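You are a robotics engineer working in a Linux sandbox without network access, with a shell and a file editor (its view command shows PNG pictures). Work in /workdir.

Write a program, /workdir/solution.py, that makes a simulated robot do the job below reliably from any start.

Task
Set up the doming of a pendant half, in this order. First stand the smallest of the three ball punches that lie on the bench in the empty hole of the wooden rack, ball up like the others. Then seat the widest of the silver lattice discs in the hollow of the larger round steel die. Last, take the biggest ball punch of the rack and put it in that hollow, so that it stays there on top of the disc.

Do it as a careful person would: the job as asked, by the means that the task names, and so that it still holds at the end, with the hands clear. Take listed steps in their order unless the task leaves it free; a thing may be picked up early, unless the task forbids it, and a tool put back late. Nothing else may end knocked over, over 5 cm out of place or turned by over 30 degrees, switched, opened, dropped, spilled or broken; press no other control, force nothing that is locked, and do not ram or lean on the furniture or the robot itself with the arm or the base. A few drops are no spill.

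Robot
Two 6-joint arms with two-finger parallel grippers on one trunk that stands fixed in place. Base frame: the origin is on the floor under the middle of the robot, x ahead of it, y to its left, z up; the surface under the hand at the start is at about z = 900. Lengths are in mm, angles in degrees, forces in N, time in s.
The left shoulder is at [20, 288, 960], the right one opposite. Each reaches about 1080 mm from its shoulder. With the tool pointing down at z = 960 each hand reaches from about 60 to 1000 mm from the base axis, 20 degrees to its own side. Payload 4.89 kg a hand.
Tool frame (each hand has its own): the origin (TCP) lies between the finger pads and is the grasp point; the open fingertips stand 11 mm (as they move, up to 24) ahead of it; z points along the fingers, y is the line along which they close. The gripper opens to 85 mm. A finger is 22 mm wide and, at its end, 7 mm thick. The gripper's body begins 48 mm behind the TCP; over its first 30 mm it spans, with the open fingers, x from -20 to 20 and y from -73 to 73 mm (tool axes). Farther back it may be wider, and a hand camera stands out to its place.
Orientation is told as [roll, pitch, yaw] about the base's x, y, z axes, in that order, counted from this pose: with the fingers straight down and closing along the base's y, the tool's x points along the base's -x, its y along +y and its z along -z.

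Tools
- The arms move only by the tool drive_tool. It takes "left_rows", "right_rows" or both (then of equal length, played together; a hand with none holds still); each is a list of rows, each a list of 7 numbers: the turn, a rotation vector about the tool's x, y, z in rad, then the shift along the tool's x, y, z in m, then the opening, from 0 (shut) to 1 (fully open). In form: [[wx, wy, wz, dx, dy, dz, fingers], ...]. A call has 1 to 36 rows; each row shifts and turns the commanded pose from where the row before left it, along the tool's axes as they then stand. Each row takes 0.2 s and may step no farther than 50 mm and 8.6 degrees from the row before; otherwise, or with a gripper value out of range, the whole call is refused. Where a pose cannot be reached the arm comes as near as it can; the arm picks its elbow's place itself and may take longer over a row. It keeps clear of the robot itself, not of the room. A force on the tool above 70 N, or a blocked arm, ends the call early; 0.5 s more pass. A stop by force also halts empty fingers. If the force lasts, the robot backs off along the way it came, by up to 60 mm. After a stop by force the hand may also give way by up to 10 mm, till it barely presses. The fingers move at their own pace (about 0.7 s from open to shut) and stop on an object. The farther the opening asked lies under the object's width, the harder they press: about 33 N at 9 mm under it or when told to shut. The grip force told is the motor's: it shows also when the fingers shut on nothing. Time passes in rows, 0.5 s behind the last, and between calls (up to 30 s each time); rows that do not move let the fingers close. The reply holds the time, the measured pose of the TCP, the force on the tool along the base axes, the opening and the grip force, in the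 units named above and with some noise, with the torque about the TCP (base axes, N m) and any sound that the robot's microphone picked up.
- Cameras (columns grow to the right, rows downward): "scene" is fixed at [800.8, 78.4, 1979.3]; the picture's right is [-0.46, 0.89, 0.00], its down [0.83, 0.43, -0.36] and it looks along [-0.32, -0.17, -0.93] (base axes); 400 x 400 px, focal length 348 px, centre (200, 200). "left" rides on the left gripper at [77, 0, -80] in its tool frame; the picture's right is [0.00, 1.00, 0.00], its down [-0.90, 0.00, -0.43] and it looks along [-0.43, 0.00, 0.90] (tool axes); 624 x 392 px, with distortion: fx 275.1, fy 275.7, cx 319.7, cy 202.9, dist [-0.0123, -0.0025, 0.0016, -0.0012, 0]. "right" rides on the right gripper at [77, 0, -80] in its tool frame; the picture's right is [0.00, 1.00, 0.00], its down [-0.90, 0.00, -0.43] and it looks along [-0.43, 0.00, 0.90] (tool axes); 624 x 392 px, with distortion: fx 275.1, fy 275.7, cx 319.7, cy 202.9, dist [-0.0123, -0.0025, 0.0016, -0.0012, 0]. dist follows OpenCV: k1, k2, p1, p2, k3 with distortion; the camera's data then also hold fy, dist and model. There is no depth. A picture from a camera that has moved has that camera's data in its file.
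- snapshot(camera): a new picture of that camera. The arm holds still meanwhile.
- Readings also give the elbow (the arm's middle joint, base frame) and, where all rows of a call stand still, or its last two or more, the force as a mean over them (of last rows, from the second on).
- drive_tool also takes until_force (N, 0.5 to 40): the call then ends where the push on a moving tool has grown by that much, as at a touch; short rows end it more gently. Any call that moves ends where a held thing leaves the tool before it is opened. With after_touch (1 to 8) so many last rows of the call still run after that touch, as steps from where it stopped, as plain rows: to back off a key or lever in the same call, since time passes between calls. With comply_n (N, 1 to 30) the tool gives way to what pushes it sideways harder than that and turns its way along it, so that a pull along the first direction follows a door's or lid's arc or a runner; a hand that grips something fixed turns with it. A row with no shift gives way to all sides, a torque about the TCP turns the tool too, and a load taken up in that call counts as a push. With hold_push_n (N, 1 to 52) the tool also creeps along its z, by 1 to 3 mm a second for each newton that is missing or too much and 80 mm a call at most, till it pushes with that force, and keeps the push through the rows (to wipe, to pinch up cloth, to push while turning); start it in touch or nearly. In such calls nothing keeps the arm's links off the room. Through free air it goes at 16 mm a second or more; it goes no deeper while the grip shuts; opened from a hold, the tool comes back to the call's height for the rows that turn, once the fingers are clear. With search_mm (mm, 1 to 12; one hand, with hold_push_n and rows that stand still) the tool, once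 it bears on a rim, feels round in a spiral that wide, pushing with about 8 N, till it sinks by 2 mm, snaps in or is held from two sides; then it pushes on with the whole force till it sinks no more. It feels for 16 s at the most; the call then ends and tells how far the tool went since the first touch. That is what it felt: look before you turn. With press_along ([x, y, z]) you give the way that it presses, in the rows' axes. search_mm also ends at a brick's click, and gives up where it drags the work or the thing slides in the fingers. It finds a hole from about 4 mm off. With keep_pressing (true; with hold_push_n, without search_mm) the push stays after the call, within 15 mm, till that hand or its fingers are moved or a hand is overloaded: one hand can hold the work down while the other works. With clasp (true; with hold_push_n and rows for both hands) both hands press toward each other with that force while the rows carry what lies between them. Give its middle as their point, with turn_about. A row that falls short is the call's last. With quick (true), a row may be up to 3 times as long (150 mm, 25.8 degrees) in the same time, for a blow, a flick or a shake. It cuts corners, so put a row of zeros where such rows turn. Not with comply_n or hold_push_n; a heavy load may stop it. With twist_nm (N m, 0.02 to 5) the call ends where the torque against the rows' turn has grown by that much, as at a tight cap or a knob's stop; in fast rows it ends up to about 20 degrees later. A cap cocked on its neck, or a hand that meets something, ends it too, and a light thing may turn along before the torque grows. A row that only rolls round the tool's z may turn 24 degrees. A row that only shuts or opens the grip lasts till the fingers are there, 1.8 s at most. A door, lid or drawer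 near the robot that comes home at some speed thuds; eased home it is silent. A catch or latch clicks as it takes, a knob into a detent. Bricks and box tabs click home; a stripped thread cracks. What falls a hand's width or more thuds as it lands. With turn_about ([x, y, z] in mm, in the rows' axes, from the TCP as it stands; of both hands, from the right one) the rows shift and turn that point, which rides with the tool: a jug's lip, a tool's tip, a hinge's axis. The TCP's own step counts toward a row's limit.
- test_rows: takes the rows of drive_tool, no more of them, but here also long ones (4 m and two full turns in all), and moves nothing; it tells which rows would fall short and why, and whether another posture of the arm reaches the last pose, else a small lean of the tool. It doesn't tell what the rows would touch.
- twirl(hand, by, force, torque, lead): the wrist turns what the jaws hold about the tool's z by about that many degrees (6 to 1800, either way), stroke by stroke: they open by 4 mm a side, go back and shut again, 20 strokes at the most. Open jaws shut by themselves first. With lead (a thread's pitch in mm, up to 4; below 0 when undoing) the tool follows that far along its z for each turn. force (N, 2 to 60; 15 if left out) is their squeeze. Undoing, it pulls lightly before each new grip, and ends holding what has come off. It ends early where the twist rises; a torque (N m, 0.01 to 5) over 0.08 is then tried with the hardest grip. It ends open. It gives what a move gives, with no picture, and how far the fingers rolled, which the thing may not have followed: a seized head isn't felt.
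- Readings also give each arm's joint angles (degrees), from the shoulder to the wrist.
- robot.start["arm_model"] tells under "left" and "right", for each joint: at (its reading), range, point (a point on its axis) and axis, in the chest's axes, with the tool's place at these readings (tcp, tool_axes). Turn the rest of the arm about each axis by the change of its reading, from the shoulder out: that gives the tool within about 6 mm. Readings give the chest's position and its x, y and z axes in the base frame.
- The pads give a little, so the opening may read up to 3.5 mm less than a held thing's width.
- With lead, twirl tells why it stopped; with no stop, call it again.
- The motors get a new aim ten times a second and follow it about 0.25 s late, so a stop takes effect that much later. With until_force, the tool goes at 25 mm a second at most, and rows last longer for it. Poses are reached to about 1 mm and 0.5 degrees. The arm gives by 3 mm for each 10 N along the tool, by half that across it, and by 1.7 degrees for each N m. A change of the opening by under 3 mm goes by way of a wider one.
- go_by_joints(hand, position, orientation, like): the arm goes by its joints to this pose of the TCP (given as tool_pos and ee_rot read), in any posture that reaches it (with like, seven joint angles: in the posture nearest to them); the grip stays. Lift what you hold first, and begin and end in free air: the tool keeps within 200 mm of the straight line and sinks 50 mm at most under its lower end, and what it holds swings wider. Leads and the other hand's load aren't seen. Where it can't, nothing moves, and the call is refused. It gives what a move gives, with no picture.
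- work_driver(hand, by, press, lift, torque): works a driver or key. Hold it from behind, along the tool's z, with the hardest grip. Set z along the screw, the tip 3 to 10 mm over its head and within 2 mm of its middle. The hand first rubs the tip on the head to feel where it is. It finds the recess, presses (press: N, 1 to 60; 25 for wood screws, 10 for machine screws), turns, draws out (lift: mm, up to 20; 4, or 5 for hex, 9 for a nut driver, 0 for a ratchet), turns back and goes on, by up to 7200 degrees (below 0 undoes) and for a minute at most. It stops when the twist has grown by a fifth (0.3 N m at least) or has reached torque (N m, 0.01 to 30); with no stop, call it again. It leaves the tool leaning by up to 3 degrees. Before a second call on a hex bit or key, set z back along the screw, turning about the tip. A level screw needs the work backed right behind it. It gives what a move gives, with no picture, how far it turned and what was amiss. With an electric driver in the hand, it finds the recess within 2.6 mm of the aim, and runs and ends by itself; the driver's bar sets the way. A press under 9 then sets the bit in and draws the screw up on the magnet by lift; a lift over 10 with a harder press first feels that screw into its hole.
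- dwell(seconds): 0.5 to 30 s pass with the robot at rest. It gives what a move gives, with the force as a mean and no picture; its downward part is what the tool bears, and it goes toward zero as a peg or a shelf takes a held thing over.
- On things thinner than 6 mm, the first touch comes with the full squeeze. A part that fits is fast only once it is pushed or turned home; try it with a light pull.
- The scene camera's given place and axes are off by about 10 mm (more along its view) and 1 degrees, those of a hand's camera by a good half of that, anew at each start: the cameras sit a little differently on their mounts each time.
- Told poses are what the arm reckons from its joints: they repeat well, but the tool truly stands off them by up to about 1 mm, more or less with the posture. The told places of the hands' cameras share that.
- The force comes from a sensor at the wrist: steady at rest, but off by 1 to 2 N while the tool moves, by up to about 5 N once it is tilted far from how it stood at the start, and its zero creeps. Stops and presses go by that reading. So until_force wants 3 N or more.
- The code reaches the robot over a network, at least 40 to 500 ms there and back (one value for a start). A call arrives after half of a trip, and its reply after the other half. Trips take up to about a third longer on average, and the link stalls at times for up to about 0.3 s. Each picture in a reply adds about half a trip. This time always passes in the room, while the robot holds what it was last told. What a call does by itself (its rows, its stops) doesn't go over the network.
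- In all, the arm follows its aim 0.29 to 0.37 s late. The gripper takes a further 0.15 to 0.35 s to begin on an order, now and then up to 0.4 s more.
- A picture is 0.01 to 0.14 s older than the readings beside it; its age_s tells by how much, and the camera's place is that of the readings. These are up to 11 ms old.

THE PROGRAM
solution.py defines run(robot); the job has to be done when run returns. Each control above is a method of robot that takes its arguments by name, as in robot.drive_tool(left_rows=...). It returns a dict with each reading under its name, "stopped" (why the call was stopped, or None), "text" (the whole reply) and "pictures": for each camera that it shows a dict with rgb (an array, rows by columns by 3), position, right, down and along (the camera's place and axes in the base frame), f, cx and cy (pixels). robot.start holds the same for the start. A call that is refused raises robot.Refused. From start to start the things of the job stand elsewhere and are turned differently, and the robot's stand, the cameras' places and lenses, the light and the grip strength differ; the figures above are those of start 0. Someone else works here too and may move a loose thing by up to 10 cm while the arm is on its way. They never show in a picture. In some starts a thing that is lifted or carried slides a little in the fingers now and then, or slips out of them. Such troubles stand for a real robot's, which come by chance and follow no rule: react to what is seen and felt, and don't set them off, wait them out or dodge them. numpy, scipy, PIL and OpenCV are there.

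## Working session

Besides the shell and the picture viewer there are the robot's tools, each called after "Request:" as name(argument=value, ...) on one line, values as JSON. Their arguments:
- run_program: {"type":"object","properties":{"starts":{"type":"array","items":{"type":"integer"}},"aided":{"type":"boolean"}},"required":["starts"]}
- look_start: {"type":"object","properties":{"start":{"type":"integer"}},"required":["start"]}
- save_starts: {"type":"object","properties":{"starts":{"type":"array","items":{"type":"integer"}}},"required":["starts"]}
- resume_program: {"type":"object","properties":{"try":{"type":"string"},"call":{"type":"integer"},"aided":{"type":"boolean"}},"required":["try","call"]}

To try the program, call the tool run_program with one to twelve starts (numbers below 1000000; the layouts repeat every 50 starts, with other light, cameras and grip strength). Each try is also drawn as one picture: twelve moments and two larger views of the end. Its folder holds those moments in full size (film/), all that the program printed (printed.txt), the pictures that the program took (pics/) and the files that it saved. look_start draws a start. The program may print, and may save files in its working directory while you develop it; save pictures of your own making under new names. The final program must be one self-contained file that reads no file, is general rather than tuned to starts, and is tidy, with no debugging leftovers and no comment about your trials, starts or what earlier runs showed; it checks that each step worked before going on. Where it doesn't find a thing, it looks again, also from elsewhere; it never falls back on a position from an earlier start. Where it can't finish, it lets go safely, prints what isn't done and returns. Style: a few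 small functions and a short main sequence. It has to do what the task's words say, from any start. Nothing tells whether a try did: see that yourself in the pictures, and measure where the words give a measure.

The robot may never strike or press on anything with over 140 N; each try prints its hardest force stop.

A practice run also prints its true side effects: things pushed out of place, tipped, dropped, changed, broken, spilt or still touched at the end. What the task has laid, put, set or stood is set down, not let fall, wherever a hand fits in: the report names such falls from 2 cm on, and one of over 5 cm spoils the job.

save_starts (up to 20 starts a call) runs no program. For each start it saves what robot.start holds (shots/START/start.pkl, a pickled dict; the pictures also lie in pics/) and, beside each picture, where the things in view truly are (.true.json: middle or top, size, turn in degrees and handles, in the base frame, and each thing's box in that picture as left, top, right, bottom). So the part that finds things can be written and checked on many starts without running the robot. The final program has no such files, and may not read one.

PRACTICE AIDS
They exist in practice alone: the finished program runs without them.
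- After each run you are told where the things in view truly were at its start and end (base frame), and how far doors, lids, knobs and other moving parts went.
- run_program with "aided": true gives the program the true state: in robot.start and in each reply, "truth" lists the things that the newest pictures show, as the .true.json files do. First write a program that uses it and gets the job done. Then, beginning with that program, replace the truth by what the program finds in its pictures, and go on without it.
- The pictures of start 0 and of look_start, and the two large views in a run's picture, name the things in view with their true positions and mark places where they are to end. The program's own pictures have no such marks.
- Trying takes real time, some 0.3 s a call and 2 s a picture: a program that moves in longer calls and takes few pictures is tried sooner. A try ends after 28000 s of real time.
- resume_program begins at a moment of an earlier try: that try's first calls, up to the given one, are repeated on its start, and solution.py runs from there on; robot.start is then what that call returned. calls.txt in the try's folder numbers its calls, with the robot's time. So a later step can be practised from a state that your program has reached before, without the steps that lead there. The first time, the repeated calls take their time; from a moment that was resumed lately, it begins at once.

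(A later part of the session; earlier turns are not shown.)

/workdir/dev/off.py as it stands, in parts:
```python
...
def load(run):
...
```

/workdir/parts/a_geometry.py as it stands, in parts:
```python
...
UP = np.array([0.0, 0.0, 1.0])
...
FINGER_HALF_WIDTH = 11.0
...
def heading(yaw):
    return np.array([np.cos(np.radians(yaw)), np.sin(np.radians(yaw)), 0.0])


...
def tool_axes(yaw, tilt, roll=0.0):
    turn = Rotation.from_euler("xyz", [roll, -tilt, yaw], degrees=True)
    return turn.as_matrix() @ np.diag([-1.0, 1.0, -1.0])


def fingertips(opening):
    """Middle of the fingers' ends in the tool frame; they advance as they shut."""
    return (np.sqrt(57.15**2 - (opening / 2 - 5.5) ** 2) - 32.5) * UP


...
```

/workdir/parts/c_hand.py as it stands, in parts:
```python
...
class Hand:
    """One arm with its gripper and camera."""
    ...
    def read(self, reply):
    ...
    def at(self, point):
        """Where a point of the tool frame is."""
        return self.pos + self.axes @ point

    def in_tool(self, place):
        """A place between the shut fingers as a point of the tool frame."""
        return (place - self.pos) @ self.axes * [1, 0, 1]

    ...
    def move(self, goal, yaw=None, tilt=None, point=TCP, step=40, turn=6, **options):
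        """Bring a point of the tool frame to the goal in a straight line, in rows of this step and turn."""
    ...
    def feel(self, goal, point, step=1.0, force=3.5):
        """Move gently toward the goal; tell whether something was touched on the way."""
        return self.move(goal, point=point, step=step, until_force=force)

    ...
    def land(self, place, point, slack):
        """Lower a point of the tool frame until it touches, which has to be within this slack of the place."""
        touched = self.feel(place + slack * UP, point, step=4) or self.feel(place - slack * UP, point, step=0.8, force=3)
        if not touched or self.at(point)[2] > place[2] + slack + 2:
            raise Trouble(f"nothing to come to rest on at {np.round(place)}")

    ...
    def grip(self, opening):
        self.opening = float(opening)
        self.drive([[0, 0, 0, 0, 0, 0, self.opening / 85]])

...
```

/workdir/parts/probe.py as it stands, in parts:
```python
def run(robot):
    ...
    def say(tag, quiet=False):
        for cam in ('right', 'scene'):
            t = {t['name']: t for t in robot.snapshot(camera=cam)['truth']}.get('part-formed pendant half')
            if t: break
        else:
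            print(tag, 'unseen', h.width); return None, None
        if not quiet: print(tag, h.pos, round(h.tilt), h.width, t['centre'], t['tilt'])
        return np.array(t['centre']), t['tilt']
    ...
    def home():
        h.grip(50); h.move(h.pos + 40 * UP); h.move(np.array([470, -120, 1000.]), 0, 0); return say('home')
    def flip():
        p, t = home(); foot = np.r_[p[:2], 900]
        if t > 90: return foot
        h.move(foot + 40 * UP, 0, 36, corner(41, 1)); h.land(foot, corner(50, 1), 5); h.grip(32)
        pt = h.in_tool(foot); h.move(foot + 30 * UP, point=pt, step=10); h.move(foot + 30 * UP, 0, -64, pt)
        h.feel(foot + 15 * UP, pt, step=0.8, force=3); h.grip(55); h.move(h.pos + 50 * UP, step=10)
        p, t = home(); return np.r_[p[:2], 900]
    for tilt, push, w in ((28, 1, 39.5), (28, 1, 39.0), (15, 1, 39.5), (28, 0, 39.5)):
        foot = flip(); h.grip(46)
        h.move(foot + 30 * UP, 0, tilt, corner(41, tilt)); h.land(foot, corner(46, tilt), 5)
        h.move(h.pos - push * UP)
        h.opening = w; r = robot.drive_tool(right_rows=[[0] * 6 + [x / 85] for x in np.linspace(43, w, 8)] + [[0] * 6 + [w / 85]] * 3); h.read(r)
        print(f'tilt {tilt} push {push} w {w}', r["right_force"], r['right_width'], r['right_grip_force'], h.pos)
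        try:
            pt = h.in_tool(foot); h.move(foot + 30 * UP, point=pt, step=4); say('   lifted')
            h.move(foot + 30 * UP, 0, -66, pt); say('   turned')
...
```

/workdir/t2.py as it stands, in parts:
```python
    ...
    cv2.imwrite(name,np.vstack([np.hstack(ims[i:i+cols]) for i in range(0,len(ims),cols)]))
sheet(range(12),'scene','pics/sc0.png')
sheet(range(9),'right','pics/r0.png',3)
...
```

```bash
cd /workdir && python - <<'E'
s=open('parts/probe.py').read()
a=s.index("    for tilt, push, w in")
s=s[:a]+'''    for push, w, dx, dz in ((1, 39.5, 18, -1), (1, 39.5, 18, -3), (1, 39.0, 18, -1), (0.5, 39.3, 22, -2)):
        foot = flip(); h.grip(46)
        h.move(foot + 30 * UP, 0, 0, fingertips(41)); h.land(foot, fingertips(46), 5)
        h.move(h.pos - push * UP)
        h.opening = w; r = robot.drive_tool(right_rows=[[0] * 6 + [x / 85] for x in np.linspace(43, w, 8)] + [[0] * 6 + [w / 85]] * 3); h.read(r)
        print(f'push {push} w {w} {dx} {dz}', r["right_force"], r['right_width'], r['right_grip_force'], h.pos)
        try:
            pt = h.in_tool(foot); h.move(foot + 30 * UP, point=pt, step=4); say('   lifted')
            h.move(foot + 30 * UP, 0, -66, pt); say('   turned')
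            h.move(foot + 18.5 * UP, point=pt, step=2); say('   down')
            h.move(h.pos + [dx, 0, dz], step=1.5); say('   pivoted'); h.grip(55); h.move(h.pos + 50 * UP, step=10)
        except Trouble as e: print('   lost', e)
    home()
'''
open('parts/probe.py','w').write(s)
E
cat parts/a_geometry.py parts/b_vision.py parts/c_hand.py parts/probe.py | sed '/self.model = /d' > solution.py
```

```text
(no output)
```

Request:
resume_program(try="020_start9", call=147, aided=true)

```text
start 9: the program ran to its end; ended at 399 s after 88 calls; force stops 0; side effects: none; picture: runs/026_start9/film.png
truly, at the start (base frame, mm): small ball punch middle [380.0, 100.0, 910.0], turned -90.0 degrees; second rack hole top [510.0, 268.0, 908.0], turned -90.0 degrees; part-formed pendant half middle [475.0, -119.0, 902.0], turned -154.0 degrees; large doming die hollow top [800.0, -250.0, 943.0], turned -90.0 degrees; medium ball punch middle [510.0, 216.0, 955.0], turned -90.0 degrees; large doming die middle [800.0, -250.0, 937.0], turned -90.0 degrees; medium doming die middle [510.0, 20.0, 926.0], turned -90.0 degrees; smaller ball punch middle [510.0, 320.0, 952.0], turned -90.0 degrees; slim ball punch middle [510.0, 372.0, 951.0], turned -90.0 degrees; punch rack middle [510.0, 320.0, 920.0], turned -90.0 degrees
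truly, at the end (base frame, mm): small ball punch middle [509.0, 269.0, 953.0], turned -164.0 degrees; second rack hole top [510.0, 268.0, 908.0], turned -90.0 degrees; part-formed pendant half middle [499.0, -130.0, 902.0], turned -34.0 degrees; large doming die hollow top [800.0, -250.0, 943.0], turned -90.0 degrees; medium ball punch middle [510.0, 216.0, 955.0], turned -90.0 degrees; large doming die middle [800.0, -250.0, 937.0], turned -90.0 degrees; medium doming die middle [510.0, 20.0, 926.0], turned -90.0 degrees; smaller ball punch middle [510.0, 320.0, 952.0], turned -90.0 degrees; slim ball punch middle [510.0, 372.0, 951.0], turned -90.0 degrees; blued steel bar middle [686.0, -141.0, 907.0], turned 89.0 degrees; chain-nose pliers handle middle [686.0, -195.0, 904.0], turned to 0.0 degrees (shut 0.0, open 28.0); smallest ball punch middle [510.0, 424.0, 950.0], turned -90.0 degrees; punch rack middle [510.0, 320.0, 920.0], turned -90.0 degrees; chain-nose pliers middle [714.0, -196.0, 905.0], turned -76.0 degrees; swage block middle [732.0, -121.0, 926.0], turned 173.0 degrees; abrasive sheet middle [742.0, 43.0, 900.0], its own corners [[602.0, 158.0, 900.0], [602.0, -72.0, 901.0], [882.0, -72.0, 901.0], [882.0, 158.0, 900.0]], 100% lying open
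truly, parts that move: chain-nose pliers handle turns from 0 (shut) to 28 (open) degrees: 0 at the start, 0 to 0 on the way, 0 at the end
home [ 470.1 -120.8 1000.5] 0 50.5 [473.0, -125.0, 902.0] 0
home [ 470.2 -119.9 1000.2] 0 50.5 [499.0, -130.0, 902.0] 180
push 1 w 39.5 18 -1 [0.1, 0.1, 5.1] 40.0 0.2 [ 498.7 -129.8  922.2]
   lifted [ 498.9 -130.2  950.7] 0 40.0 [499.0, -130.0, 902.0] 180
   turned [ 519.  -130.   939.5] -66 40.0 [499.0, -130.0, 902.0] 180
   down [ 519.5 -130.1  927.2] -66 40.0 [499.0, -130.0, 902.0] 180
   pivoted [ 536.7 -130.5  926.8] -66 40.0 [499.0, -130.0, 902.0] 180
home [ 470.2 -120.  1000.2] 0 49.9 [499.0, -130.0, 902.0] 180
push 1 w 39.5 18 -3 [-0.3, -0.4, 4.9] 39.7 1.5 [ 499.3 -129.9  922.3]
   lifted [ 498.9 -129.9  950.4] 0 39.1 [499.0, -130.0, 902.0] 180
   turned [ 519.8 -130.   938.8] -66 39.1 [499.0, -130.0, 902.0] 180
   down [ 519.5 -129.4  926.3] -66 39.1 [499.0, -130.0, 902.0] 180
   pivoted [ 537.9 -129.9  923.8] -66 39.1 [499.0, -130.0, 902.0] 180
home [ 470.1 -119.6 1000.4] 0 49.6 [499.0, -130.0, 902.0] 180
push 1 w 39.0 18 -1 [0.0, 0.1, 5.2] 39.7 0.4 [ 499.7 -129.7  922.3]
   lost stopped in row 4 (right hand): the held thing left the tool; the commanded pose is now the measured one
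home [ 470.3 -120.3 1000.1] 0 50.5 [499.0, -130.0, 902.0] 180
push 0.5 w 39.3 22 -2 [-1.1, 0.3, 3.1] 39.7 0.8 [ 499.2 -129.8  922.2]
   lifted [ 499.6 -130.3  950. ] 0 39.7 [499.0, -130.0, 902.0] 180
   turned [ 518.7 -129.7  939.7] -66 39.7 [499.0, -130.0, 902.0] 180
   down [ 519.7 -130.1  927.3] -66 39.7 [499.0, -130.0, 902.0] 180
   pivoted [ 541.5 -130.7  925.6] -66 39.7 [499.0, -130.0, 902.0] 180
home [ 470.  -119.7 1000.6] 0 50.5 [499.0, -130.0, 902.0] 180
```

```bash
cd /workdir && for r in 021 022 023 024; do echo == $r; cat runs/${r}_start9/printed.txt | cut -c1-200 | head -30; done
```

```text
== 021
start [ 497.7 -120.2  971.9] -64 [0.5, 1.5, 0.7] 50.5 0.1 [473.0, -125.0, 902.0] 0 -155.0
touch [ 469.3 -124.5  923.1] 36 [2.5, -0.3, -0.1] 50.5 0.1 [473.0, -125.0, 902.0] 0 -155.0
gripped [ 469.2 -125.   924.2] 36 [2.6, -0.7, 2.1] 40.9 30.7 [473.0, -125.0, 902.0] 0 -155.0
up [ 468.9 -124.8  952.7] 36 [2.1, -0.5, -0.8] 40.9 30.9 [473.0, -125.0, 931.0] 0 -155.0
turned [ 498.4 -124.9  929.3] -64 [0.8, 1.8, 0.5] 40.3 29.5 [477.0, -125.0, 931.0] 100 -73.0
stood [ 497.6 -124.7  920.3] -64 [0.2, 1.7, 1.3] 40.3 29.8 [477.0, -125.0, 922.0] 100 -73.0
open [ 497.6 -124.7  920.3] -64 [0.5, 1.8, 1.1] 55.2 0.1 [498.0, -125.0, 902.0] 180 -30.0
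away [ 496.9 -124.8  970. ] -64 [0.7, 1.8, 0.6] 55.2 0.1 [498.0, -125.0, 902.0] 180 -30.0
== 022
start [ 497.7 -120.2  971.9] -64 50.5 [473.0, -125.0, 902.0] 0
gripped [ 469.6 -125.3  924.5] 36 40.9 [473.0, -125.0, 902.0] 0
stood [ 497.6 -125.1  920.1] -64 40.9 [476.0, -126.0, 921.0] 100
start [ 496.9 -125.   970.2] -64 50.5 [498.0, -129.0, 902.0] 180
gripped [ 494.  -128.4  926.2] 36 34.4 [498.0, -131.0, 903.0] 178
Traceback (most recent call last):
  File "solution.py", line 516, in run
    h.move(foot + 30 * UP, point=pt, step=10)
    ~~~~~~^^^^^^^^^^^^^^^^^^^^^^^^^^^^^^^^^^^
  File "solution.py", line 419, in move
    return self.drive(rows, **options)
           ~~~~~~~~~~^^^^^^^^^^^^^^^^^
  File "solution.py", line 402, in drive
    raise Trouble(reply["stopped"])
<run_path>.Trouble: stopped in row 3 (right hand): the held thing left the tool; the commanded pose is now the measured one
== 023
tilt 0 push 0 [-0.9, -0.2, 8.2] [ 496.4 -130.1  924.6] 0 32.5 [496.0, -131.0, 902.0] 180
   lost
tilt 0 push 8 [-1.0, 0.4, 11.5] [ 496.9 -129.   924.4] 0 32.9 [496.0, -129.0, 902.0] 180
   lost
tilt 5 push 8 [-0.4, -1.1, 11.2] [ 505.6 -130.2  925.1] 5 32.9 [496.0, -129.0, 902.0] 180
   lost
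Traceback (most recent call last):
  File "solution.py", line 518, in run
    h.grip(50); p, _ = say('', True); foot = np.r_[p[:2], 900]
                       ~~~^^^^^^^^^^
  File "solution.py", line 506, in say
    t = {t['name']: t for t in s['truth']}['part-formed pendant half']
        ~~~~~~~~~~~~~~~~~~~~~~~~~~~~~~~~~~^^^^^^^^^^^^^^^^^^^^^^^^^^^^
KeyError: 'part-formed pendant half'
== 024
tilt 0 push 3 w 39.5 [0.0, 0.2, 5.3] 40.0 1.1 [ 498.4 -129.9  922.4]
   lifted [ 498.  -129.9  934. ] 0 40.0 [498.0, -130.0, 914.0] 180
tilt 0 push 10 w 38 [-1.5, -1.1, 9.6] 40.0 6.7 [ 498.7 -130.5  922.3]
   lifted [ 498.4 -130.3  932. ] 0 39.1 [498.0, -130.0, 912.0] 179
   lost
tilt 0 push 25 w 38 [-0.6, -2.9, 18.7] 40.3 6.3 [ 498.2 -128.1  922.1]
   lost
Traceback (most recent call last):
  File "solution.py", line 518, in run
    h.grip(46); h.move(h.pos * [1, 1, 0] + [0, 0, 990], 0, 0); p, _ = say('', True); foot = np.r_[p[:2], 900]
                                                                      ~~~^^^^^^^^^^
  File "solution.py", line 506, in say
    t = {t['name']: t for t in s['truth']}['part-formed pendant half']
        ~~~~~~~~~~~~~~~~~~~~~~~~~~~~~~~~~~^^^^^^^^^^^^^^^^^^^^^^^^^^^^
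KeyError: 'part-formed pendant half'
```

```bash
cd /workdir && python - <<'E'
s=open('parts/probe.py').read()
a=s.index("    for push, w, dx")
s=s[:a]+'''    foot = flip()
    def rows(ws, **k):
        r = robot.drive_tool(right_rows=[[0] * 6 + [x / 85] for x in ws], **k); h.read(r); h.opening = float(ws[-1]); return r
    for push in (0, 0.7, 2):
      for w in (39, 38.3, 37.5, 36.5):
        h.grip(45)
        h.move(foot + 10 * UP, 0, 0, fingertips(41)); h.land(foot, fingertips(45), 4)
        h.move(h.pos - push * UP)
        r = rows(list(np.linspace(42, w, 8)) + [w] * 3)
        print(f'push {push} w {w}', r["right_force"], r['right_width'], r['right_grip_force'], h.pos, r['right_ee_rot'])
        try:
            z = h.pos.copy(); h.move(h.pos + 10 * UP, step=2); r = robot.dwell(seconds=2); print('     ', r['right_width'], r['right_grip_force']); p, t = say('   lifted')
            h.move(z + 2.5 * UP, step=2)
        except Trouble as e: print('   lost', e)
        h.grip(50); h.move(h.pos + 20 * UP); p, t = say('', True); foot = np.r_[p[:2], 900]
'''
open('parts/probe.py','w').write(s)
E
cat parts/a_geometry.py parts/b_vision.py parts/c_hand.py parts/probe.py | sed '/self.model = /d' > solution.py
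```

```text
(no output)
```

Request:
resume_program(try="020_start9", call=147, aided=true)

```text
start 9: the program crashed; ended at 286 s after 32 calls; force stops 0; side effects: none; picture: runs/027_start9/film.png
truly, at the start (base frame, mm): small ball punch middle [380.0, 100.0, 910.0], turned -90.0 degrees; second rack hole top [510.0, 268.0, 908.0], turned -90.0 degrees; part-formed pendant half middle [475.0, -119.0, 902.0], turned -154.0 degrees; large doming die hollow top [800.0, -250.0, 943.0], turned -90.0 degrees; medium ball punch middle [510.0, 216.0, 955.0], turned -90.0 degrees; large doming die middle [800.0, -250.0, 937.0], turned -90.0 degrees; medium doming die middle [510.0, 20.0, 926.0], turned -90.0 degrees; smaller ball punch middle [510.0, 320.0, 952.0], turned -90.0 degrees; slim ball punch middle [510.0, 372.0, 951.0], turned -90.0 degrees; punch rack middle [510.0, 320.0, 920.0], turned -90.0 degrees
truly, at the end (base frame, mm): 
truly, parts that move: chain-nose pliers handle turns from 0 (shut) to 28 (open) degrees: 0 at the start, 0 to 0 on the way, 0 at the end
home [ 470.1 -120.8 1000.5] 0 50.5 [473.0, -125.0, 902.0] 0
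home [ 470.2 -119.9 1000.2] 0 50.5 [499.0, -130.0, 902.0] 180
push 0 w 39 [0.3, 0.3, 0.4] 39.7 0.6 [ 499.2 -129.6  922.3] [0.1, 0.1, -0.1]
      39.7 0.1
   lifted unseen 39.7
 unseen 50.5
Traceback (most recent call last):
  File "solution.py", line 535, in run
    h.grip(50); h.move(h.pos + 20 * UP); p, t = say('', True); foot = np.r_[p[:2], 900]
                                                                            ~^^^^
TypeError: 'NoneType' object is not subscriptable
```

```bash
cd /workdir && python - <<'E'
s=open('parts/probe.py').read()
a=s.index("    for push in (0, 0.7")
s=s[:a]+'''    sign = 1
    for push in (0, 0.7, 2):
      for w in (39, 38.3, 37.5, 36.5):
        h.grip(45); sign = -sign
        h.move(foot + 10 * UP, 0, 0, fingertips(41)); h.land(foot, fingertips(45), 4)
        h.move(h.pos - push * UP)
        r = rows(list(np.linspace(42, w, 8)) + [w] * 3)
        print(f'push {push} w {w}', r["right_force"], r['right_width'], r['right_grip_force'], h.pos, r['right_ee_rot'])
        try:
            z = h.pos.copy(); h.move(h.pos + 10 * UP, step=2); r = robot.dwell(seconds=2); print('     ', r['right_width'], r['right_grip_force'])
            h.move(h.pos + [12 * sign, 0, 0]); h.move(h.pos - 7 * UP, step=2)
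        except Trouble as e: print('   lost', e)
        h.grip(50); h.move(h.pos + [-25, 0, 70]); p, t = say('', True); print('      moved', (p - foot)[:2], t); foot = np.r_[p[:2], 900]
'''
open('parts/probe.py','w').write(s)
E
cat parts/a_geometry.py parts/b_vision.py parts/c_hand.py parts/probe.py | sed '/self.model = /d' > solution.py
```

```text
(no output)
```

Request:
resume_program(try="020_start9", call=147, aided=true)

```text
start 9: the program crashed; ended at 288 s after 31 calls; force stops 0; side effects: none; picture: runs/028_start9/film.png
truly, at the start (base frame, mm): small ball punch middle [380.0, 100.0, 910.0], turned -90.0 degrees; second rack hole top [510.0, 268.0, 908.0], turned -90.0 degrees; part-formed pendant half middle [475.0, -119.0, 902.0], turned -154.0 degrees; large doming die hollow top [800.0, -250.0, 943.0], turned -90.0 degrees; medium ball punch middle [510.0, 216.0, 955.0], turned -90.0 degrees; large doming die middle [800.0, -250.0, 937.0], turned -90.0 degrees; medium doming die middle [510.0, 20.0, 926.0], turned -90.0 degrees; smaller ball punch middle [510.0, 320.0, 952.0], turned -90.0 degrees; slim ball punch middle [510.0, 372.0, 951.0], turned -90.0 degrees; punch rack middle [510.0, 320.0, 920.0], turned -90.0 degrees
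truly, at the end (base frame, mm): 
truly, parts that move: chain-nose pliers handle turns from 0 (shut) to 28 (open) degrees: 0 at the start, 0 to 0 on the way, 0 at the end
home [ 470.1 -120.8 1000.5] 0 50.5 [473.0, -125.0, 902.0] 0
home [ 470.2 -119.9  999.9] 0 50.5 [495.0, -131.0, 902.0] 180
push 0 w 39 [0.2, -0.3, 2.9] 39.1 0.6 [ 495.3 -131.5  922.8] [0.0, -0.1, 0.1]
      38.8 0.1
 unseen 49.9
Traceback (most recent call last):
  File "solution.py", line 536, in run
    h.grip(50); h.move(h.pos + [-25, 0, 70]); p, t = say('', True); print('      moved', (p - foot)[:2], t); foot = np.r_[p[:2], 900]
                                                                                          ~~^~~~~~
TypeError: unsupported operand type(s) for -: 'NoneType' and 'float'
```

```bash
cd /workdir && python - <<'E'
s=open('parts/probe.py').read()
s=s.replace("h.grip(50); h.move(h.pos + [-25, 0, 70]); p, t = say('', True); print(","""h.grip(50); h.move(h.pos + [-25, 0, 70]); p, t = say('', True)
        for k in range(5):
            if p is None: h.move(h.pos + [9, 7, 15]); p, t = say('', True)
        print(""")
open('parts/probe.py','w').write(s)
E
cat parts/a_geometry.py parts/b_vision.py parts/c_hand.py parts/probe.py | sed '/self.model = /d' > solution.py
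```

```text
(no output)
```

Request:
resume_program(try="020_start9", call=147, aided=true)

```text
start 9: the program crashed; ended at 500 s after 169 calls; force stops 0; side effects: none; picture: runs/029_start9/film.png
truly, at the start (base frame, mm): small ball punch middle [380.0, 100.0, 910.0], turned -90.0 degrees; second rack hole top [510.0, 268.0, 908.0], turned -90.0 degrees; part-formed pendant half middle [475.0, -119.0, 902.0], turned -154.0 degrees; large doming die hollow top [800.0, -250.0, 943.0], turned -90.0 degrees; medium ball punch middle [510.0, 216.0, 955.0], turned -90.0 degrees; large doming die middle [800.0, -250.0, 937.0], turned -90.0 degrees; medium doming die middle [510.0, 20.0, 926.0], turned -90.0 degrees; smaller ball punch middle [510.0, 320.0, 952.0], turned -90.0 degrees; slim ball punch middle [510.0, 372.0, 951.0], turned -90.0 degrees; punch rack middle [510.0, 320.0, 920.0], turned -90.0 degrees
truly, at the end (base frame, mm): 
truly, parts that move: chain-nose pliers handle turns from 0 (shut) to 28 (open) degrees: 0 at the start, 0 to 0 on the way, 0 at the end
home [ 470.1 -120.8 1000.5] 0 50.5 [473.0, -125.0, 902.0] 0
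home [ 470.4 -120.1 1000. ] 0 50.5 [498.0, -131.0, 902.0] 180
push 0 w 39 [0.2, 0.7, 0.7] 40.0 0.8 [ 497.9 -130.6  922.3] [-0.1, -0.1, -0.3]
      40.0 0.0
      moved [0. 0.] 180
push 0 w 38.3 [0.6, 0.3, 1.2] 40.0 3.4 [ 498.4 -130.7  922.4] [-0.1, -0.1, 0.1]
      38.4 0.0
   lost stopped in row 1 (right hand): the held thing left the tool; the commanded pose is now the measured one
      moved [ 0. -2.] 180
push 0 w 37.5 [0.7, 0.0, -0.8] 38.1 0.2 [ 497.8 -132.7  925.4] [0.2, -0.1, 0.0]
      38.1 0.1
      moved [0. 0.] 180
push 0 w 36.5 [0.3, -0.7, 2.7] 39.1 9.7 [ 498.  -133.   922.6] [0.1, 0.0, 0.1]
      39.1 9.8
   lost stopped in row 4 (right hand): the held thing left the tool; the commanded pose is now the measured one
      moved [12. -2.] 180
push 0.7 w 39 [0.1, -0.2, 3.3] 39.7 1.3 [ 509.9 -134.8  922.3] [-0.1, 0.1, 0.0]
      39.1 0.1
      moved [0. 0.] 180
push 0.7 w 38.3 [-0.8, 0.2, 4.3] 39.1 0.3 [ 509.7 -135.5  922.6] [0.4, -0.1, 0.0]
      38.8 0.1
      moved [ 0. -1.] 180
push 0.7 w 37.5 [0.2, -0.5, 3.3] 39.7 5.4 [ 510.3 -135.8  922.5] [0.1, 0.0, 0.0]
      39.1 3.4
      moved [-12.   0.] 180
push 0.7 w 36.5 [-0.1, -1.3, 5.7] 38.1 6.1 [ 498.1 -136.8  923.1] [0.4, 0.0, 0.1]
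   lost stopped in row 4 (right hand): the held thing left the tool; the commanded pose is now the measured one
      moved [0. 0.] 180
push 2 w 39 [-0.3, -0.2, 7.4] 40.0 0.0 [ 498.1 -135.6  922.2] [-0.1, 0.0, 0.1]
      39.7 0.1
      moved [0. 0.] 180
push 2 w 38.3 [-0.6, -0.7, 8.1] 39.7 3.4 [ 498.2 -135.6  922.3] [0.0, 0.0, 0.1]
   lost stopped in row 5 (right hand): the held thing left the tool; the commanded pose is now the measured one
      moved [0. 0.] 180
push 2 w 37.5 [-0.9, -0.6, 7.1] 38.8 5.9 [ 497.9 -136.   922.5] [0.3, -0.2, 0.1]
      38.8 4.2
 unseen 50.5
 unseen 50.5
 unseen 50.5
 unseen 50.5
 unseen 50.5
 unseen 50.5
Traceback (most recent call last):
  File "solution.py", line 539, in run
    print('      moved', (p - foot)[:2], t); foot = np.r_[p[:2], 900]
                          ~~^~~~~~
TypeError: unsupported operand type(s) for -: 'NoneType' and 'float'
```

```bash
cd /workdir && cat > parts/probe.py <<'E'

def run(robot):
    h = Hand(robot, "right", {}); h.opening = 50.
    def say(tag, quiet=False):
        t = {t['name']: t for t in robot.snapshot(camera='right')['truth']}.get('part-formed pendant half')
        if not t:
            if not quiet: print(tag, 'unseen', h.width)
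            return None, None
        if not quiet: print(tag, h.pos, round(h.tilt), h.width, t['centre'], t['tilt'])
        return np.array(t['centre']), t['tilt']
    def corner(w, t): return fingertips(w) + [np.sign(t) * FINGER_HALF_WIDTH, 0, 0]
    def home():
        h.grip(50); h.move(h.pos + 40 * UP)
        for k in range(8):
            h.move(np.array([470 + 15 * k, -120 - 7 * k, 1000. + 10 * k]), 0, 0); p, t = say('', True)
            if p is not None: print('home', p, t); return p, t
    def flip():
        p, t = home(); foot = np.r_[p[:2], 900]
        if t > 90: return foot
        h.move(foot + 40 * UP, 0, 36, corner(41, 1)); h.land(foot, corner(50, 1), 5); h.grip(32)
        pt = h.in_tool(foot); h.move(foot + 30 * UP, point=pt, step=10); foot = np.array([470, -125, 900.]); h.move(foot + 30 * UP, 0, -64, pt)
        h.feel(foot + 15 * UP, pt, step=0.8, force=3); h.grip(55); h.move(h.pos + 50 * UP, step=10)
        p, t = home(); return np.r_[p[:2], 900]
    def rows(ws, **k):
        r = robot.drive_tool(right_rows=[[0] * 6 + [x / 85] for x in ws], **k); h.read(r); h.opening = float(ws[-1]); return r
    def g(): return robot.dwell(seconds=0.5)['right_grip_force']
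    for push, w, dx, dz in ((0.7, 37.3, 18, -1), (0.7, 37.3, 18, -3), (0.7, 37.3, 22, 0), (0.7, 37, 18, -2), (1.5, 37.3, 18, -2), (1.5, 37, 18, -2)):
        foot = flip(); h.grip(45)
        h.move(foot + 10 * UP, 0, 0, fingertips(41)); h.land(foot, fingertips(45), 3)
        h.move(h.pos - push * UP)
        r = rows(list(np.linspace(42, w, 8)) + [w] * 3)
        print(f'push {push} w {w} {dx} {dz}', r["right_force"], r['right_width'], r['right_grip_force'], h.pos)
        try:
            pt = h.in_tool(foot); h.move(foot + 26 * UP, point=pt, step=4); f = g(); print('   lifted', f)
            if f < 1.5: continue
            h.move(foot + 26 * UP, 0, -66, pt); print('   turned', g())
            h.move(foot + 19 * UP, point=pt, step=2); print('   down', g()); say('   down')
            h.move(h.pos + [dx, 0, dz], step=1.5); print('   pivoted', g()); say('   pivoted'); h.grip(55); h.move(h.pos + 50 * UP, step=10)
        except Trouble as e: print('   lost', e)
    home()
E
cat parts/a_geometry.py parts/b_vision.py parts/c_hand.py parts/probe.py | sed '/self.model = /d' > solution.py
```

```text
(no output)
```

Request:
resume_program(try="020_start9", call=147, aided=true)

```text
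start 9: the program crashed; ended at 347 s after 77 calls; force stops 0; side effects: none; picture: runs/030_start9/film.png
truly, at the start (base frame, mm): small ball punch middle [380.0, 100.0, 910.0], turned -90.0 degrees; second rack hole top [510.0, 268.0, 908.0], turned -90.0 degrees; part-formed pendant half middle [475.0, -119.0, 902.0], turned -154.0 degrees; large doming die hollow top [800.0, -250.0, 943.0], turned -90.0 degrees; medium ball punch middle [510.0, 216.0, 955.0], turned -90.0 degrees; large doming die middle [800.0, -250.0, 937.0], turned -90.0 degrees; medium doming die middle [510.0, 20.0, 926.0], turned -90.0 degrees; smaller ball punch middle [510.0, 320.0, 952.0], turned -90.0 degrees; slim ball punch middle [510.0, 372.0, 951.0], turned -90.0 degrees; punch rack middle [510.0, 320.0, 920.0], turned -90.0 degrees
truly, at the end (base frame, mm): 
truly, parts that move: chain-nose pliers handle turns from 0 (shut) to 28 (open) degrees: 0 at the start, 0 to 0 on the way, 0 at the end
home [ 473. -125.  902.] 0
home [ 494. -130.  902.] 180
push 0.7 w 37.3 18 -1 [-0.3, 0.3, 6.7] 37.5 1.1 [ 494.  -129.7  923.4]
   lifted 0.1
home [ 494. -129.  902.] 180
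push 0.7 w 37.3 18 -3 [0.4, -0.8, 4.7] 38.8 6.1 [ 494.6 -129.4  922.9]
   lost stopped in row 4 (right hand): the held thing left the tool; the commanded pose is now the measured one
home [ 494. -128.  902.] 180
push 0.7 w 37.3 22 0 [0.5, 0.1, 0.5] 37.2 0.1 [ 494.  -128.2  923.5]
   lifted 0.1
home [ 495. -128.  902.] 180
push 0.7 w 37 18 -2 [0.1, -0.8, 5.1] 38.8 5.1 [ 495.2 -128.3  922.9]
   lost stopped in row 5 (right hand): the held thing left the tool; the commanded pose is now the measured one
Traceback (most recent call last):
  File "solution.py", line 527, in run
    foot = flip(); h.grip(45)
  File "solution.py", line 517, in flip
    p, t = home(); foot = np.r_[p[:2], 900]
    ^^^^
TypeError: cannot unpack non-iterable NoneType object
```

```bash
cd /workdir && cat > dev/intool.py <<'E'
import sys
exec(open('/workdir/dev/off.py').read())
for run in sorted(sum([glob.glob(f'/workdir/runs/{a}*') for a in sys.argv[1:]],[])):
    try: L=pickle.load(open(run+'/log.pkl','rb'))
    except Exception: continue
    print(run)
    for i,x in enumerate(L):
        sd=x['side']; r=x['r']
        if r[sd+'_grip_force']<10: continue
        roll,pitch,yaw=r[sd+'_ee_rot']; A=tool_axes(yaw,-pitch,roll); P=np.array(r[sd+'_tool_pos'])
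        for n in (S,D,B):
            t=x['truth'].get(n)
            if t and np.linalg.norm(t['centre']-P)<70: print('  ',i,round(r['time']),x['tag'][:34].ljust(34),n[:6],(t['centre']-P)@A,'tilt',t['tilt'],'yaw',t['yaw'],'hand',round(yaw),round(-pitch),'w',r[sd+'_width'],'g',r[sd+'_grip_force'])
E
python dev/intool.py 018 013 011
```

```text
/workdir/runs/011_start5
   19 111 look<inspect<sightings             small  [ 1.   0.5 23.7] tilt 121 yaw 179.0 hand 0 -9 w 14.1 g 40.9
   20 115 look<inspect<close_look            small  [ 1.7  0.5 24. ] tilt 122 yaw 179.0 hand 0 -9 w 14.1 g 41.0
   21 120 look<inspect<stand_small_punch     small  [ 2.   0.6 23.6] tilt 121 yaw 179.0 hand 0 -9 w 14.1 g 40.4
/workdir/runs/011_start6
   19 107 look<inspect<sightings             small  [ 2.5  0.1 23.4] tilt 121 yaw -170.0 hand 0 -9 w 14.0 g 24.1
   20 111 look<inspect<sightings             small  [ 2.5 -0.4 23.7] tilt 121 yaw -170.0 hand 0 -9 w 14.0 g 24.2
   21 114 look<inspect<close_look            small  [ 2.1 -0.4 23.8] tilt 121 yaw -170.0 hand 0 -9 w 14.0 g 23.9
   22 119 look<inspect<stand_small_punch     small  [ 3.2 -0.4 23.6] tilt 121 yaw -171.0 hand -1 -9 w 14.0 g 23.6
/workdir/runs/013_start5
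   19 114 look<inspect<sightings             small  [ 2.2  0.4 23.2] tilt 121 yaw 178.0 hand 0 -9 w 14.1 g 40.9
   20 118 look<inspect<close_look            small  [ 2.4  0.6 23.5] tilt 121 yaw 179.0 hand 0 -9 w 14.1 g 41.0
   21 123 look<inspect<stand_small_punch     small  [ 2.4 -0.2 23.4] tilt 121 yaw 178.0 hand 0 -9 w 14.1 g 40.4
   32 206 look<inspect<sightings             part-f [-1.2  0.4 21.5] tilt 4 yaw 45.0 hand 0 1 w 40.7 g 40.1
   33 210 look<inspect<close_look            part-f [-1.  -0.1 21.6] tilt 9 yaw 1.0 hand -45 -4 w 40.7 g 40.6
   34 215 look<confirm<seat_disc             part-f [-0.8  0.5 21.4] tilt 1 yaw 45.0 hand 0 5 w 40.7 g 39.8
   40 266 look<inspect<put_down              medium [-24.5   0.4  31.2] tilt 139 yaw -90.0 hand 0 -9 w 31.5 g 40.9
   46 328 look<inspect<sightings             medium [24.5  0.1 12.6] tilt 95 yaw -135.0 hand -45 1 w 15.6 g 40.8
   47 334 look<inspect<close_look            medium [24.2  0.6 12.5] tilt 90 yaw -45.0 hand 45 6 w 15.6 g 41.2
/workdir/runs/013_start6
   19 110 look<inspect<sightings             small  [ 3.1  0.1 25.3] tilt 121 yaw -163.0 hand 0 -9 w 13.7 g 23.4
   20 114 look<inspect<sightings             small  [ 3.   0.1 25. ] tilt 121 yaw -163.0 hand 0 -9 w 13.7 g 23.4
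   21 118 look<inspect<close_look            small  [ 2.7 -0.6 25.3] tilt 121 yaw -162.0 hand 0 -9 w 13.7 g 23.5
   22 123 look<inspect<stand_small_punch     small  [ 3.7 -0.6 24.7] tilt 120 yaw -162.0 hand 0 -9 w 13.7 g 24.3
   32 198 look<inspect<sightings             part-f [-0.4 -0.  20.8] tilt 14 yaw -72.0 hand 0 -9 w 41.0 g 23.5
   33 201 look<inspect<close_look            part-f [-0.2  0.1 21. ] tilt 14 yaw -78.0 hand 0 -9 w 40.6 g 22.8
   34 205 look<confirm<seat_disc             part-f [ 0.1  0.3 20.5] tilt 4 yaw -78.0 hand 0 5 w 40.6 g 22.4
   40 254 look<inspect<put_down              medium [-24.8   0.5  31.4] tilt 139 yaw -90.0 hand 0 -9 w 31.6 g 23.9
   46 316 look<inspect<sightings             medium [25.8 -0.2 14. ] tilt 101 yaw -136.0 hand -45 -9 w 15.6 g 23.7
   47 321 look<inspect<close_look            medium [25.8  0.3 13.8] tilt 100 yaw -45.0 hand 45 -9 w 15.6 g 24.0
/workdir/runs/018_start25
   19 115 look<inspect<sightings             small  [ 2.2  0.  23.7] tilt 121 yaw -179.0 hand 0 -9 w 14.0 g 43.1
   20 119 look<inspect<close_look            small  [ 2.4  0.4 24.4] tilt 121 yaw -179.0 hand 0 -9 w 14.0 g 42.9
   21 125 look<inspect<stand_small_punch     small  [ 3.1  0.3 24. ] tilt 121 yaw -180.0 hand -1 -9 w 14.0 g 42.7
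   31 206 look<inspect<sightings             part-f [ 0.6 -0.1 21.1] tilt 14 yaw -66.0 hand 0 -9 w 40.8 g 41.9
   32 210 look<inspect<close_look            part-f [ 0.1 -0.1 21.1] tilt 14 yaw -66.0 hand 0 -9 w 40.8 g 42.5
   33 213 look<confirm<lay_disc_in_die       part-f [ 0.  -0.1 21.7] tilt 1 yaw -65.0 hand 0 5 w 40.8 g 41.7
   43 295 look<inspect<put_down              medium [-25.9   0.7  30.3] tilt 139 yaw -91.0 hand 0 -9 w 31.6 g 42.9
   49 368 look<inspect<sightings             medium [25.1 -0.1 13.4] tilt 104 yaw -45.0 hand 45 -9 w 16.0 g 42.4
   50 373 look<inspect<close_look            medium [24.3 -0.6 13.8] tilt 105 yaw -90.0 hand 0 -9 w 15.6 g 42.7
/workdir/runs/018_start34
   19 112 look<inspect<sightings             small  [ 0.9  0.7 23.9] tilt 121 yaw 178.0 hand 0 -9 w 14.1 g 25.7
   20 116 look<inspect<close_look            small  [ 0.7  0.3 24.6] tilt 121 yaw 178.0 hand 0 -9 w 14.1 g 25.9
   21 121 look<inspect<stand_small_punch     small  [ 0.8 -0.2 24.4] tilt 121 yaw 179.0 hand 0 -9 w 14.1 g 26.1
/workdir/runs/018_start35
   19 114 look<inspect<sightings             small  [ 3.  -0.1 23.6] tilt 121 yaw 179.0 hand 0 -9 w 13.9 g 26.6
   20 118 look<inspect<close_look            small  [ 3.  -0.7 23.1] tilt 121 yaw 180.0 hand 0 -9 w 13.9 g 27.3
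   21 124 look<inspect<stand_small_punch     small  [ 3.2 -0.3 23.1] tilt 121 yaw 179.0 hand -1 -9 w 13.9 g 26.9
   31 204 look<inspect<sightings             part-f [ 0.6  0.1 21. ] tilt 12 yaw 39.0 hand 0 -9 w 40.8 g 26.3
   32 207 look<inspect<close_look            part-f [ 0.3 -0.2 20.9] tilt 12 yaw 33.0 hand 0 -9 w 40.5 g 25.1
   33 210 look<confirm<lay_disc_in_die       part-f [ 1.1 -0.1 21.4] tilt 2 yaw 32.0 hand 0 5 w 40.5 g 24.9
   43 293 look<inspect<put_down              medium [-22.9  -0.7  33.4] tilt 143 yaw -90.0 hand 0 -9 w 31.6 g 26.5
   49 363 look<inspect<sightings             medium [23.8 -0.  13.1] tilt 105 yaw -135.0 hand -45 -9 w 16.0 g 26.3
   50 366 look<inspect<close_look            medium [24.4  0.  12.4] tilt 105 yaw -135.0 hand -45 -9 w 16.0 g 26.8
/workdir/runs/018_start38
   19 98 look<inspect<sightings             small  [ 3.4 -0.  25.1] tilt 121 yaw 180.0 hand 0 -9 w 14.0 g 32.0
   20 101 look<inspect<close_look            small  [ 2.9 -0.1 24.6] tilt 121 yaw 173.0 hand 0 -9 w 14.0 g 31.8
   21 104 look<inspect<sightings             small  [ 2.7  0.1 25.9] tilt 121 yaw 161.0 hand 0 -9 w 13.5 g 32.3
   22 108 look<inspect<sightings             small  [ 2.7 -0.1 25.3] tilt 126 yaw -153.0 hand 45 -4 w 13.5 g 31.8
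   23 113 look<inspect<sightings             small  [ 2.6 -0.6 25.1] tilt 121 yaw 160.0 hand 0 -9 w 13.5 g 31.7
   24 116 look<inspect<sightings             small  [ 3.2 -0.5 25.9] tilt 121 yaw 160.0 hand 0 -9 w 13.5 g 32.0
   25 120 look<inspect<close_look            small  [ 2.1 -0.3 25.1] tilt 121 yaw 160.0 hand 0 -9 w 13.5 g 32.4
   26 124 look<inspect<sightings             small  [ 2.6 -0.7 25.9] tilt 121 yaw -155.0 hand 45 -9 w 13.5 g 31.9
   27 128 look<inspect<sightings             small  [ 2.7  0.1 25.2] tilt 141 yaw 166.0 hand 0 11 w 13.5 g 31.7
   28 133 look<inspect<sightings             small  [ 3.2 -0.6 25.7] tilt 121 yaw 160.0 hand 0 -9 w 13.5 g 31.3
   29 137 look<inspect<sightings             small  [ 2.3 -0.4 25.2] tilt 121 yaw 160.0 hand 0 -9 w 13.5 g 32.2
   30 140 look<inspect<sightings             small  [ 2.3 -0.1 29.1] tilt 122 yaw 155.0 hand 0 -9 w 13.5 g 32.0
   31 143 look<inspect<sightings             small  [ 2.1 -0.  28.6] tilt 127 yaw 158.0 hand 0 -4 w 13.5 g 31.9
   32 148 look<inspect<sightings             small  [ 2.  -0.3 28.5] tilt 122 yaw 156.0 hand 0 -9 w 13.5 g 31.4
   33 154 look<inspect<sightings             small  [ 2.2 -0.3 29.3] tilt 122 yaw -160.0 hand 45 -9 w 13.5 g 31.3
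   34 158 look<inspect<sightings             small  [ 2.2 -0.1 30.2] tilt 143 yaw 162.0 hand 0 11 w 13.5 g 31.8
   35 164 look<inspect<sightings             small  [ 1.7 -0.4 30.7] tilt 153 yaw 120.0 hand -45 21 w 13.5 g 32.2
   36 168 look<inspect<sightings             small  [ 2.3 -0.7 30.3] tilt 121 yaw 156.0 hand 1 -10 w 13.5 g 31.9
   37 171 look<inspect<put_down              small  [ 1.3 -0.7 32.6] tilt 126 yaw 155.0 hand -1 -8 w 13.5 g 31.5
   43 231 look<inspect<sightings             small  [ 1.4 -0.6 24.6] tilt 120 yaw 152.0 hand 0 -9 w 13.5 g 31.8
   44 234 look<inspect<close_look            small  [ 1.6 -0.3 25.1] tilt 120 yaw 152.0 hand 0 -9 w 13.5 g 31.9
   45 238 look<inspect<stand_small_punch     small  [ 2.  -0.7 25. ] tilt 121 yaw 153.0 hand 0 -9 w 13.5 g 31.3
   64 378 look<inspect<sightings             part-f [-0.3  0.  20.9] tilt 6 yaw 148.0 hand -45 11 w 40.5 g 32.1
   65 381 look<inspect<close_look            part-f [-0.8 -0.2 20.9] tilt 7 yaw 148.0 hand -45 16 w 40.5 g 31.5
   66 383 look<confirm<lay_disc_in_die       part-f [-1.   0.7 20. ] tilt 2 yaw 147.0 hand -45 11 w 40.5 g 30.7
   76 439 look<inspect<put_down              medium [-24.2  -0.6  32.1] tilt 139 yaw -90.0 hand 0 -9 w 31.5 g 32.4
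   82 502 look<inspect<sightings             medium [24.   0.5 15.4] tilt 80 yaw -134.0 hand -45 11 w 15.5 g 32.4
   83 505 look<inspect<close_look            medium [23.8  0.2 15.3] tilt 70 yaw -134.0 hand -45 21 w 15.5 g 31.8
/workdir/runs/018_start44
   19 105 look<inspect<sightings             small  [ 1.3 -0.4 24.5] tilt 121 yaw 172.0 hand 0 -9 w 14.1 g 27.8
   20 108 look<inspect<sightings             small  [ 2.1 -0.2 24.3] tilt 121 yaw 173.0 hand 0 -9 w 14.1 g 27.7
   21 112 look<inspect<close_look            small  [ 1.6 -0.5 24.2] tilt 121 yaw 173.0 hand 0 -9 w 14.1 g 28.1
   22 117 look<inspect<stand_small_punch     small  [ 1.8 -0.1 24.7] tilt 121 yaw 172.0 hand -1 -9 w 14.1 g 27.7
   34 203 look<inspect<sightings             part-f [-0.4  0.5 20.3] tilt 13 yaw 34.0 hand 0 -9 w 40.1 g 26.9
   35 205 look<inspect<close_look            part-f [-0.1 -0.2 20.2] tilt 12 yaw 34.0 hand 0 -8 w 40.1 g 26.7
   36 208 look<confirm<lay_disc_in_die       part-f [-0.6  0.3 20. ] tilt 2 yaw 33.0 hand 0 5 w 40.1 g 26.0
   46 268 look<inspect<put_down              medium [-24.4  -1.   30. ] tilt 139 yaw -90.0 hand 0 -9 w 31.5 g 27.9
   52 334 look<inspect<sightings             medium [24.5  0.3 15.3] tilt 101 yaw -134.0 hand -45 -9 w 15.6 g 27.4
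   53 339 look<inspect<close_look            medium [24.5 -0.  15.5] tilt 101 yaw -44.0 hand 45 -9 w 15.6 g 27.5
/workdir/runs/018_start9
   19 103 look<inspect<sightings             small  [ 1.8 -0.4 24.7] tilt 121 yaw -157.0 hand 0 -9 w 13.6 g 38.6
   20 106 look<inspect<close_look            small  [ 1.8 -1.  25.1] tilt 121 yaw -159.0 hand 0 -9 w 13.6 g 39.2
   21 111 look<inspect<stand_small_punch     small  [ 1.4 -0.9 24.5] tilt 121 yaw -157.0 hand 1 -9 w 13.6 g 38.8
```

```bash
cd /workdir && python - <<'E'
s=open('parts/probe.py').read()
a=s.index("    for push, w, dx")
s=s[:a]+'''    foot = flip()
    for yaw in (0, 8, 16, 24):
      for push, w in ((4, 37.5), (15, 37), (30, 36), (30, 34)):
        h.grip(47)
        h.move(foot + 10 * UP, yaw, 0, fingertips(41)); h.land(foot, fingertips(47), 3)
        rows([47] * 4, hold_push_n=push)
        r = rows(list(np.linspace(43, w, 8)) + [w] * 3, hold_push_n=push)
        out = f'yaw {yaw} push {push} w {w} F {r["right_force"][2]} w {r["right_width"]} g {r["right_grip_force"]} z {h.pos[2]} roll {r["right_ee_rot"][0]} |'
        try:
            h.move(np.r_[h.pos[:2], 929], step=2)
            for k in range(3): r = robot.dwell(seconds=1.5); out += f' {r["right_width"]}/{r["right_grip_force"]}'
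            h.move(np.r_[h.pos[:2], 924.5], step=2)
        except Trouble as e: out += ' lost ' + str(e)[:20]
        print(out)
        foot = np.r_[h.at(fingertips(41))[:2], 900]; h.grip(50); h.move(h.pos + 10 * UP)
      h.move(h.pos + [-25, 0, 70], 0); t = {t['name']: t for t in robot.snapshot(camera='right')['truth']}.get('part-formed pendant half'); print(t, foot)
      if t: foot = np.r_[t['centre'][:2], 900]
'''
open('parts/probe.py','w').write(s)
E
cat parts/a_geometry.py parts/b_vision.py parts/c_hand.py parts/probe.py | sed '/self.model = /d' > solution.py
```

```text
(no output)
```

Request:
resume_program(try="020_start9", call=147, aided=true)

```text
start 9: the program ran to its end; ended at 622 s after 221 calls; force stops 0; side effects: none; picture: runs/031_start9/film.png
truly, at the start (base frame, mm): small ball punch middle [380.0, 100.0, 910.0], turned -90.0 degrees; second rack hole top [510.0, 268.0, 908.0], turned -90.0 degrees; part-formed pendant half middle [475.0, -119.0, 902.0], turned -154.0 degrees; large doming die hollow top [800.0, -250.0, 943.0], turned -90.0 degrees; medium ball punch middle [510.0, 216.0, 955.0], turned -90.0 degrees; large doming die middle [800.0, -250.0, 937.0], turned -90.0 degrees; medium doming die middle [510.0, 20.0, 926.0], turned -90.0 degrees; smaller ball punch middle [510.0, 320.0, 952.0], turned -90.0 degrees; slim ball punch middle [510.0, 372.0, 951.0], turned -90.0 degrees; punch rack middle [510.0, 320.0, 920.0], turned -90.0 degrees
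truly, at the end (base frame, mm): 
truly, parts that move: chain-nose pliers handle turns from 0 (shut) to 28 (open) degrees: 0 at the start, 0 to 0 on the way, 0 at the end
home [ 473. -125.  902.] 0
home [ 493. -128.  902.] 180
yaw 0 push 4 w 37.5 F -0.5 w 38.8 g 0.0 z 923.3 roll 0.4 | 37.2/0.0 37.2/0.0 37.2/0.1
yaw 0 push 15 w 37 F 14.3 w 39.7 g 8.8 z 922.5 roll 0.0 | 38.4/4.9 37.5/3.0 37.5/2.7
yaw 0 push 30 w 36 F 30.5 w 39.7 g 14.4 z 922.3 roll 0.0 | 36.9/5.2 36.9/5.2 36.9/4.7
yaw 0 push 30 w 34 F 30.7 w 39.1 g 20.3 z 922.3 roll 0.1 | 35.3/8.0 35.3/8.6 35.3/8.5
None [ 496.21912385 -127.74231463  900.        ]
yaw 8 push 4 w 37.5 F 5.4 w 38.4 g 3.5 z 923.3 roll 0.0 | lost stopped in row 3 (ri
yaw 8 push 15 w 37 F 2.5 w 39.1 g 0.8 z 923.1 roll -0.1 | 37.2/0.0 37.2/0.0 37.2/0.0
yaw 8 push 30 w 36 F 30.2 w 39.1 g 13.2 z 922.4 roll 0.0 | 36.9/2.6 36.9/2.9 36.9/3.3
yaw 8 push 30 w 34 F 30.3 w 39.7 g 19.0 z 922.6 roll -0.1 | 35.6/8.8 35.6/9.0 35.6/8.8
{'name': 'part-formed pendant half', 'centre': [496.0, -127.0, 902.0], 'size': [41.0, 41.0, 5.0], 'yaw': -31.0, 'tilt': 180, 'foot_top_z': [900.0, 905.0]} [ 499.57304184 -126.65023936  900.        ]
yaw 16 push 4 w 37.5 F 5.5 w 37.5 g 1.5 z 923.3 roll 0.0 | 37.2/0.1 37.2/0.0 37.2/0.0
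yaw 16 push 15 w 37 F 15.5 w 39.1 g 7.6 z 922.7 roll -0.1 | lost stopped in row 4 (ri
yaw 16 push 30 w 36 F 30.7 w 39.1 g 14.9 z 922.5 roll 0.0 | 37.2/5.4 37.2/4.8 37.2/4.6
yaw 16 push 30 w 34 F 28.1 w 36.9 g 14.3 z 923.5 roll -0.1 | lost stopped in row 2 (ri
None [ 497.30296382 -125.72914216  900.        ]
yaw 24 push 4 w 37.5 F 3.1 w 39.7 g 5.2 z 922.5 roll -0.2 | 39.7/5.1 39.7/4.6 39.7/4.6
yaw 24 push 15 w 37 F 14.8 w 39.7 g 10.2 z 922.1 roll 0.0 | 39.1/9.1 39.1/9.1 39.1/9.4
yaw 24 push 30 w 36 F 28.2 w 39.7 g 13.0 z 922.1 roll 0.0 | 39.7/11.7 39.7/10.8 39.7/11.8
yaw 24 push 30 w 34 F 28.8 w 39.7 g 20.9 z 922.2 roll 0.0 | 39.1/19.8 39.1/19.5 39.1/20.4
None [ 498.5360801  -124.08386059  900.        ]
```

```bash
cd /workdir && python - <<'E'
s=open('parts/probe.py').read()
a=s.index("    foot = flip()\n    for yaw")
s=s[:a]+'''    for yaw, dx, dz in ((0, 18, -1), (10, 18, -3), (20, 22, 0), (-10, 18, -2), (-20, 14, -2), (5, 25, -4)):
        foot = flip(); h.grip(47); w = 36
        h.move(foot + 10 * UP, yaw, 0, fingertips(41)); h.land(foot, fingertips(47), 3)
        rows([47] * 4, hold_push_n=28)
        r = rows(list(np.linspace(43, w, 8)) + [w] * 3, hold_push_n=28)
        print(f'yaw {yaw} {dx} {dz} F {r["right_force"][2]} w {r["right_width"]} g {r["right_grip_force"]} z {h.pos[2]}')
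        try:
            pt = h.in_tool(foot); h.move(foot + 6 * UP, point=pt, step=2); h.move(foot + 26 * UP, point=pt, step=6); f = g(); print('   lifted', f, h.width)
            if f < 1.5: continue
            h.move(foot + 26 * UP, yaw, -66, pt); print('   turned', g())
            h.move(foot + 19 * UP, point=pt, step=2); print('   down', g()); say('   down')
            h.move(h.pos + dx * heading(yaw) + dz * UP, step=1.5); print('   pivoted', g()); say('   pivoted'); h.grip(55); h.move(h.pos + 50 * UP, step=10)
        except Trouble as e: print('   lost', e)
    home()
'''
s=s.replace("h.move(np.array([470 + 15 * k, -120 - 7 * k, 1000. + 10 * k]), 0, 0)","h.move(np.array([480 + 15 * k, -150 + 11 * k, 1020. + 15 * k]), 0, 0)").replace("range(8)","range(12)")
open('parts/probe.py','w').write(s)
E
cat parts/a_geometry.py parts/b_vision.py parts/c_hand.py parts/probe.py | sed '/self.model = /d' > solution.py
```

```text
(no output)
```

Request:
resume_program(try="020_start9", call=147, aided=true)

```text
start 9: the program crashed; ended at 349 s after 85 calls; force stops 0; side effects: none; picture: runs/032_start9/film.png
truly, at the start (base frame, mm): small ball punch middle [380.0, 100.0, 910.0], turned -90.0 degrees; second rack hole top [510.0, 268.0, 908.0], turned -90.0 degrees; part-formed pendant half middle [475.0, -119.0, 902.0], turned -154.0 degrees; large doming die hollow top [800.0, -250.0, 943.0], turned -90.0 degrees; medium ball punch middle [510.0, 216.0, 955.0], turned -90.0 degrees; large doming die middle [800.0, -250.0, 937.0], turned -90.0 degrees; medium doming die middle [510.0, 20.0, 926.0], turned -90.0 degrees; smaller ball punch middle [510.0, 320.0, 952.0], turned -90.0 degrees; slim ball punch middle [510.0, 372.0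, 951.0], turned -90.0 degrees; punch rack middle [510.0, 320.0, 920.0], turned -90.0 degrees
truly, at the end (base frame, mm): 
truly, parts that move: chain-nose pliers handle turns from 0 (shut) to 28 (open) degrees: 0 at the start, 0 to 0 on the way, 0 at the end
home [ 473. -125.  902.] 0
home [ 495. -129.  902.] 180
yaw 0 18 -1 F 28.4 w 39.7 g 12.7 z 922.2
   lost stopped in row 5 (right hand): the held thing left the tool; the commanded pose is now the measured one
home [ 494. -126.  902.] 180
yaw 10 18 -3 F 28.2 w 39.1 g 13.7 z 922.4
   lost stopped in row 3 (right hand): the held thing left the tool; the commanded pose is now the measured one
home [ 495. -126.  902.] 180
yaw 20 22 0 F 28.2 w 40.0 g 12.2 z 922.1
   lost stopped in row 5 (right hand): the held thing left the tool; the commanded pose is now the measured one
home [ 495. -129.  902.] 180
yaw -10 18 -2 F 28.6 w 39.1 g 12.3 z 922.4
   lost stopped in row 3 (right hand): the held thing left the tool; the commanded pose is now the measured one
Traceback (most recent call last):
  File "solution.py", line 527, in run
    foot = flip(); h.grip(47); w = 36
  File "solution.py", line 517, in flip
    p, t = home(); foot = np.r_[p[:2], 900]
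    ^^^^
TypeError: cannot unpack non-iterable NoneType object
```

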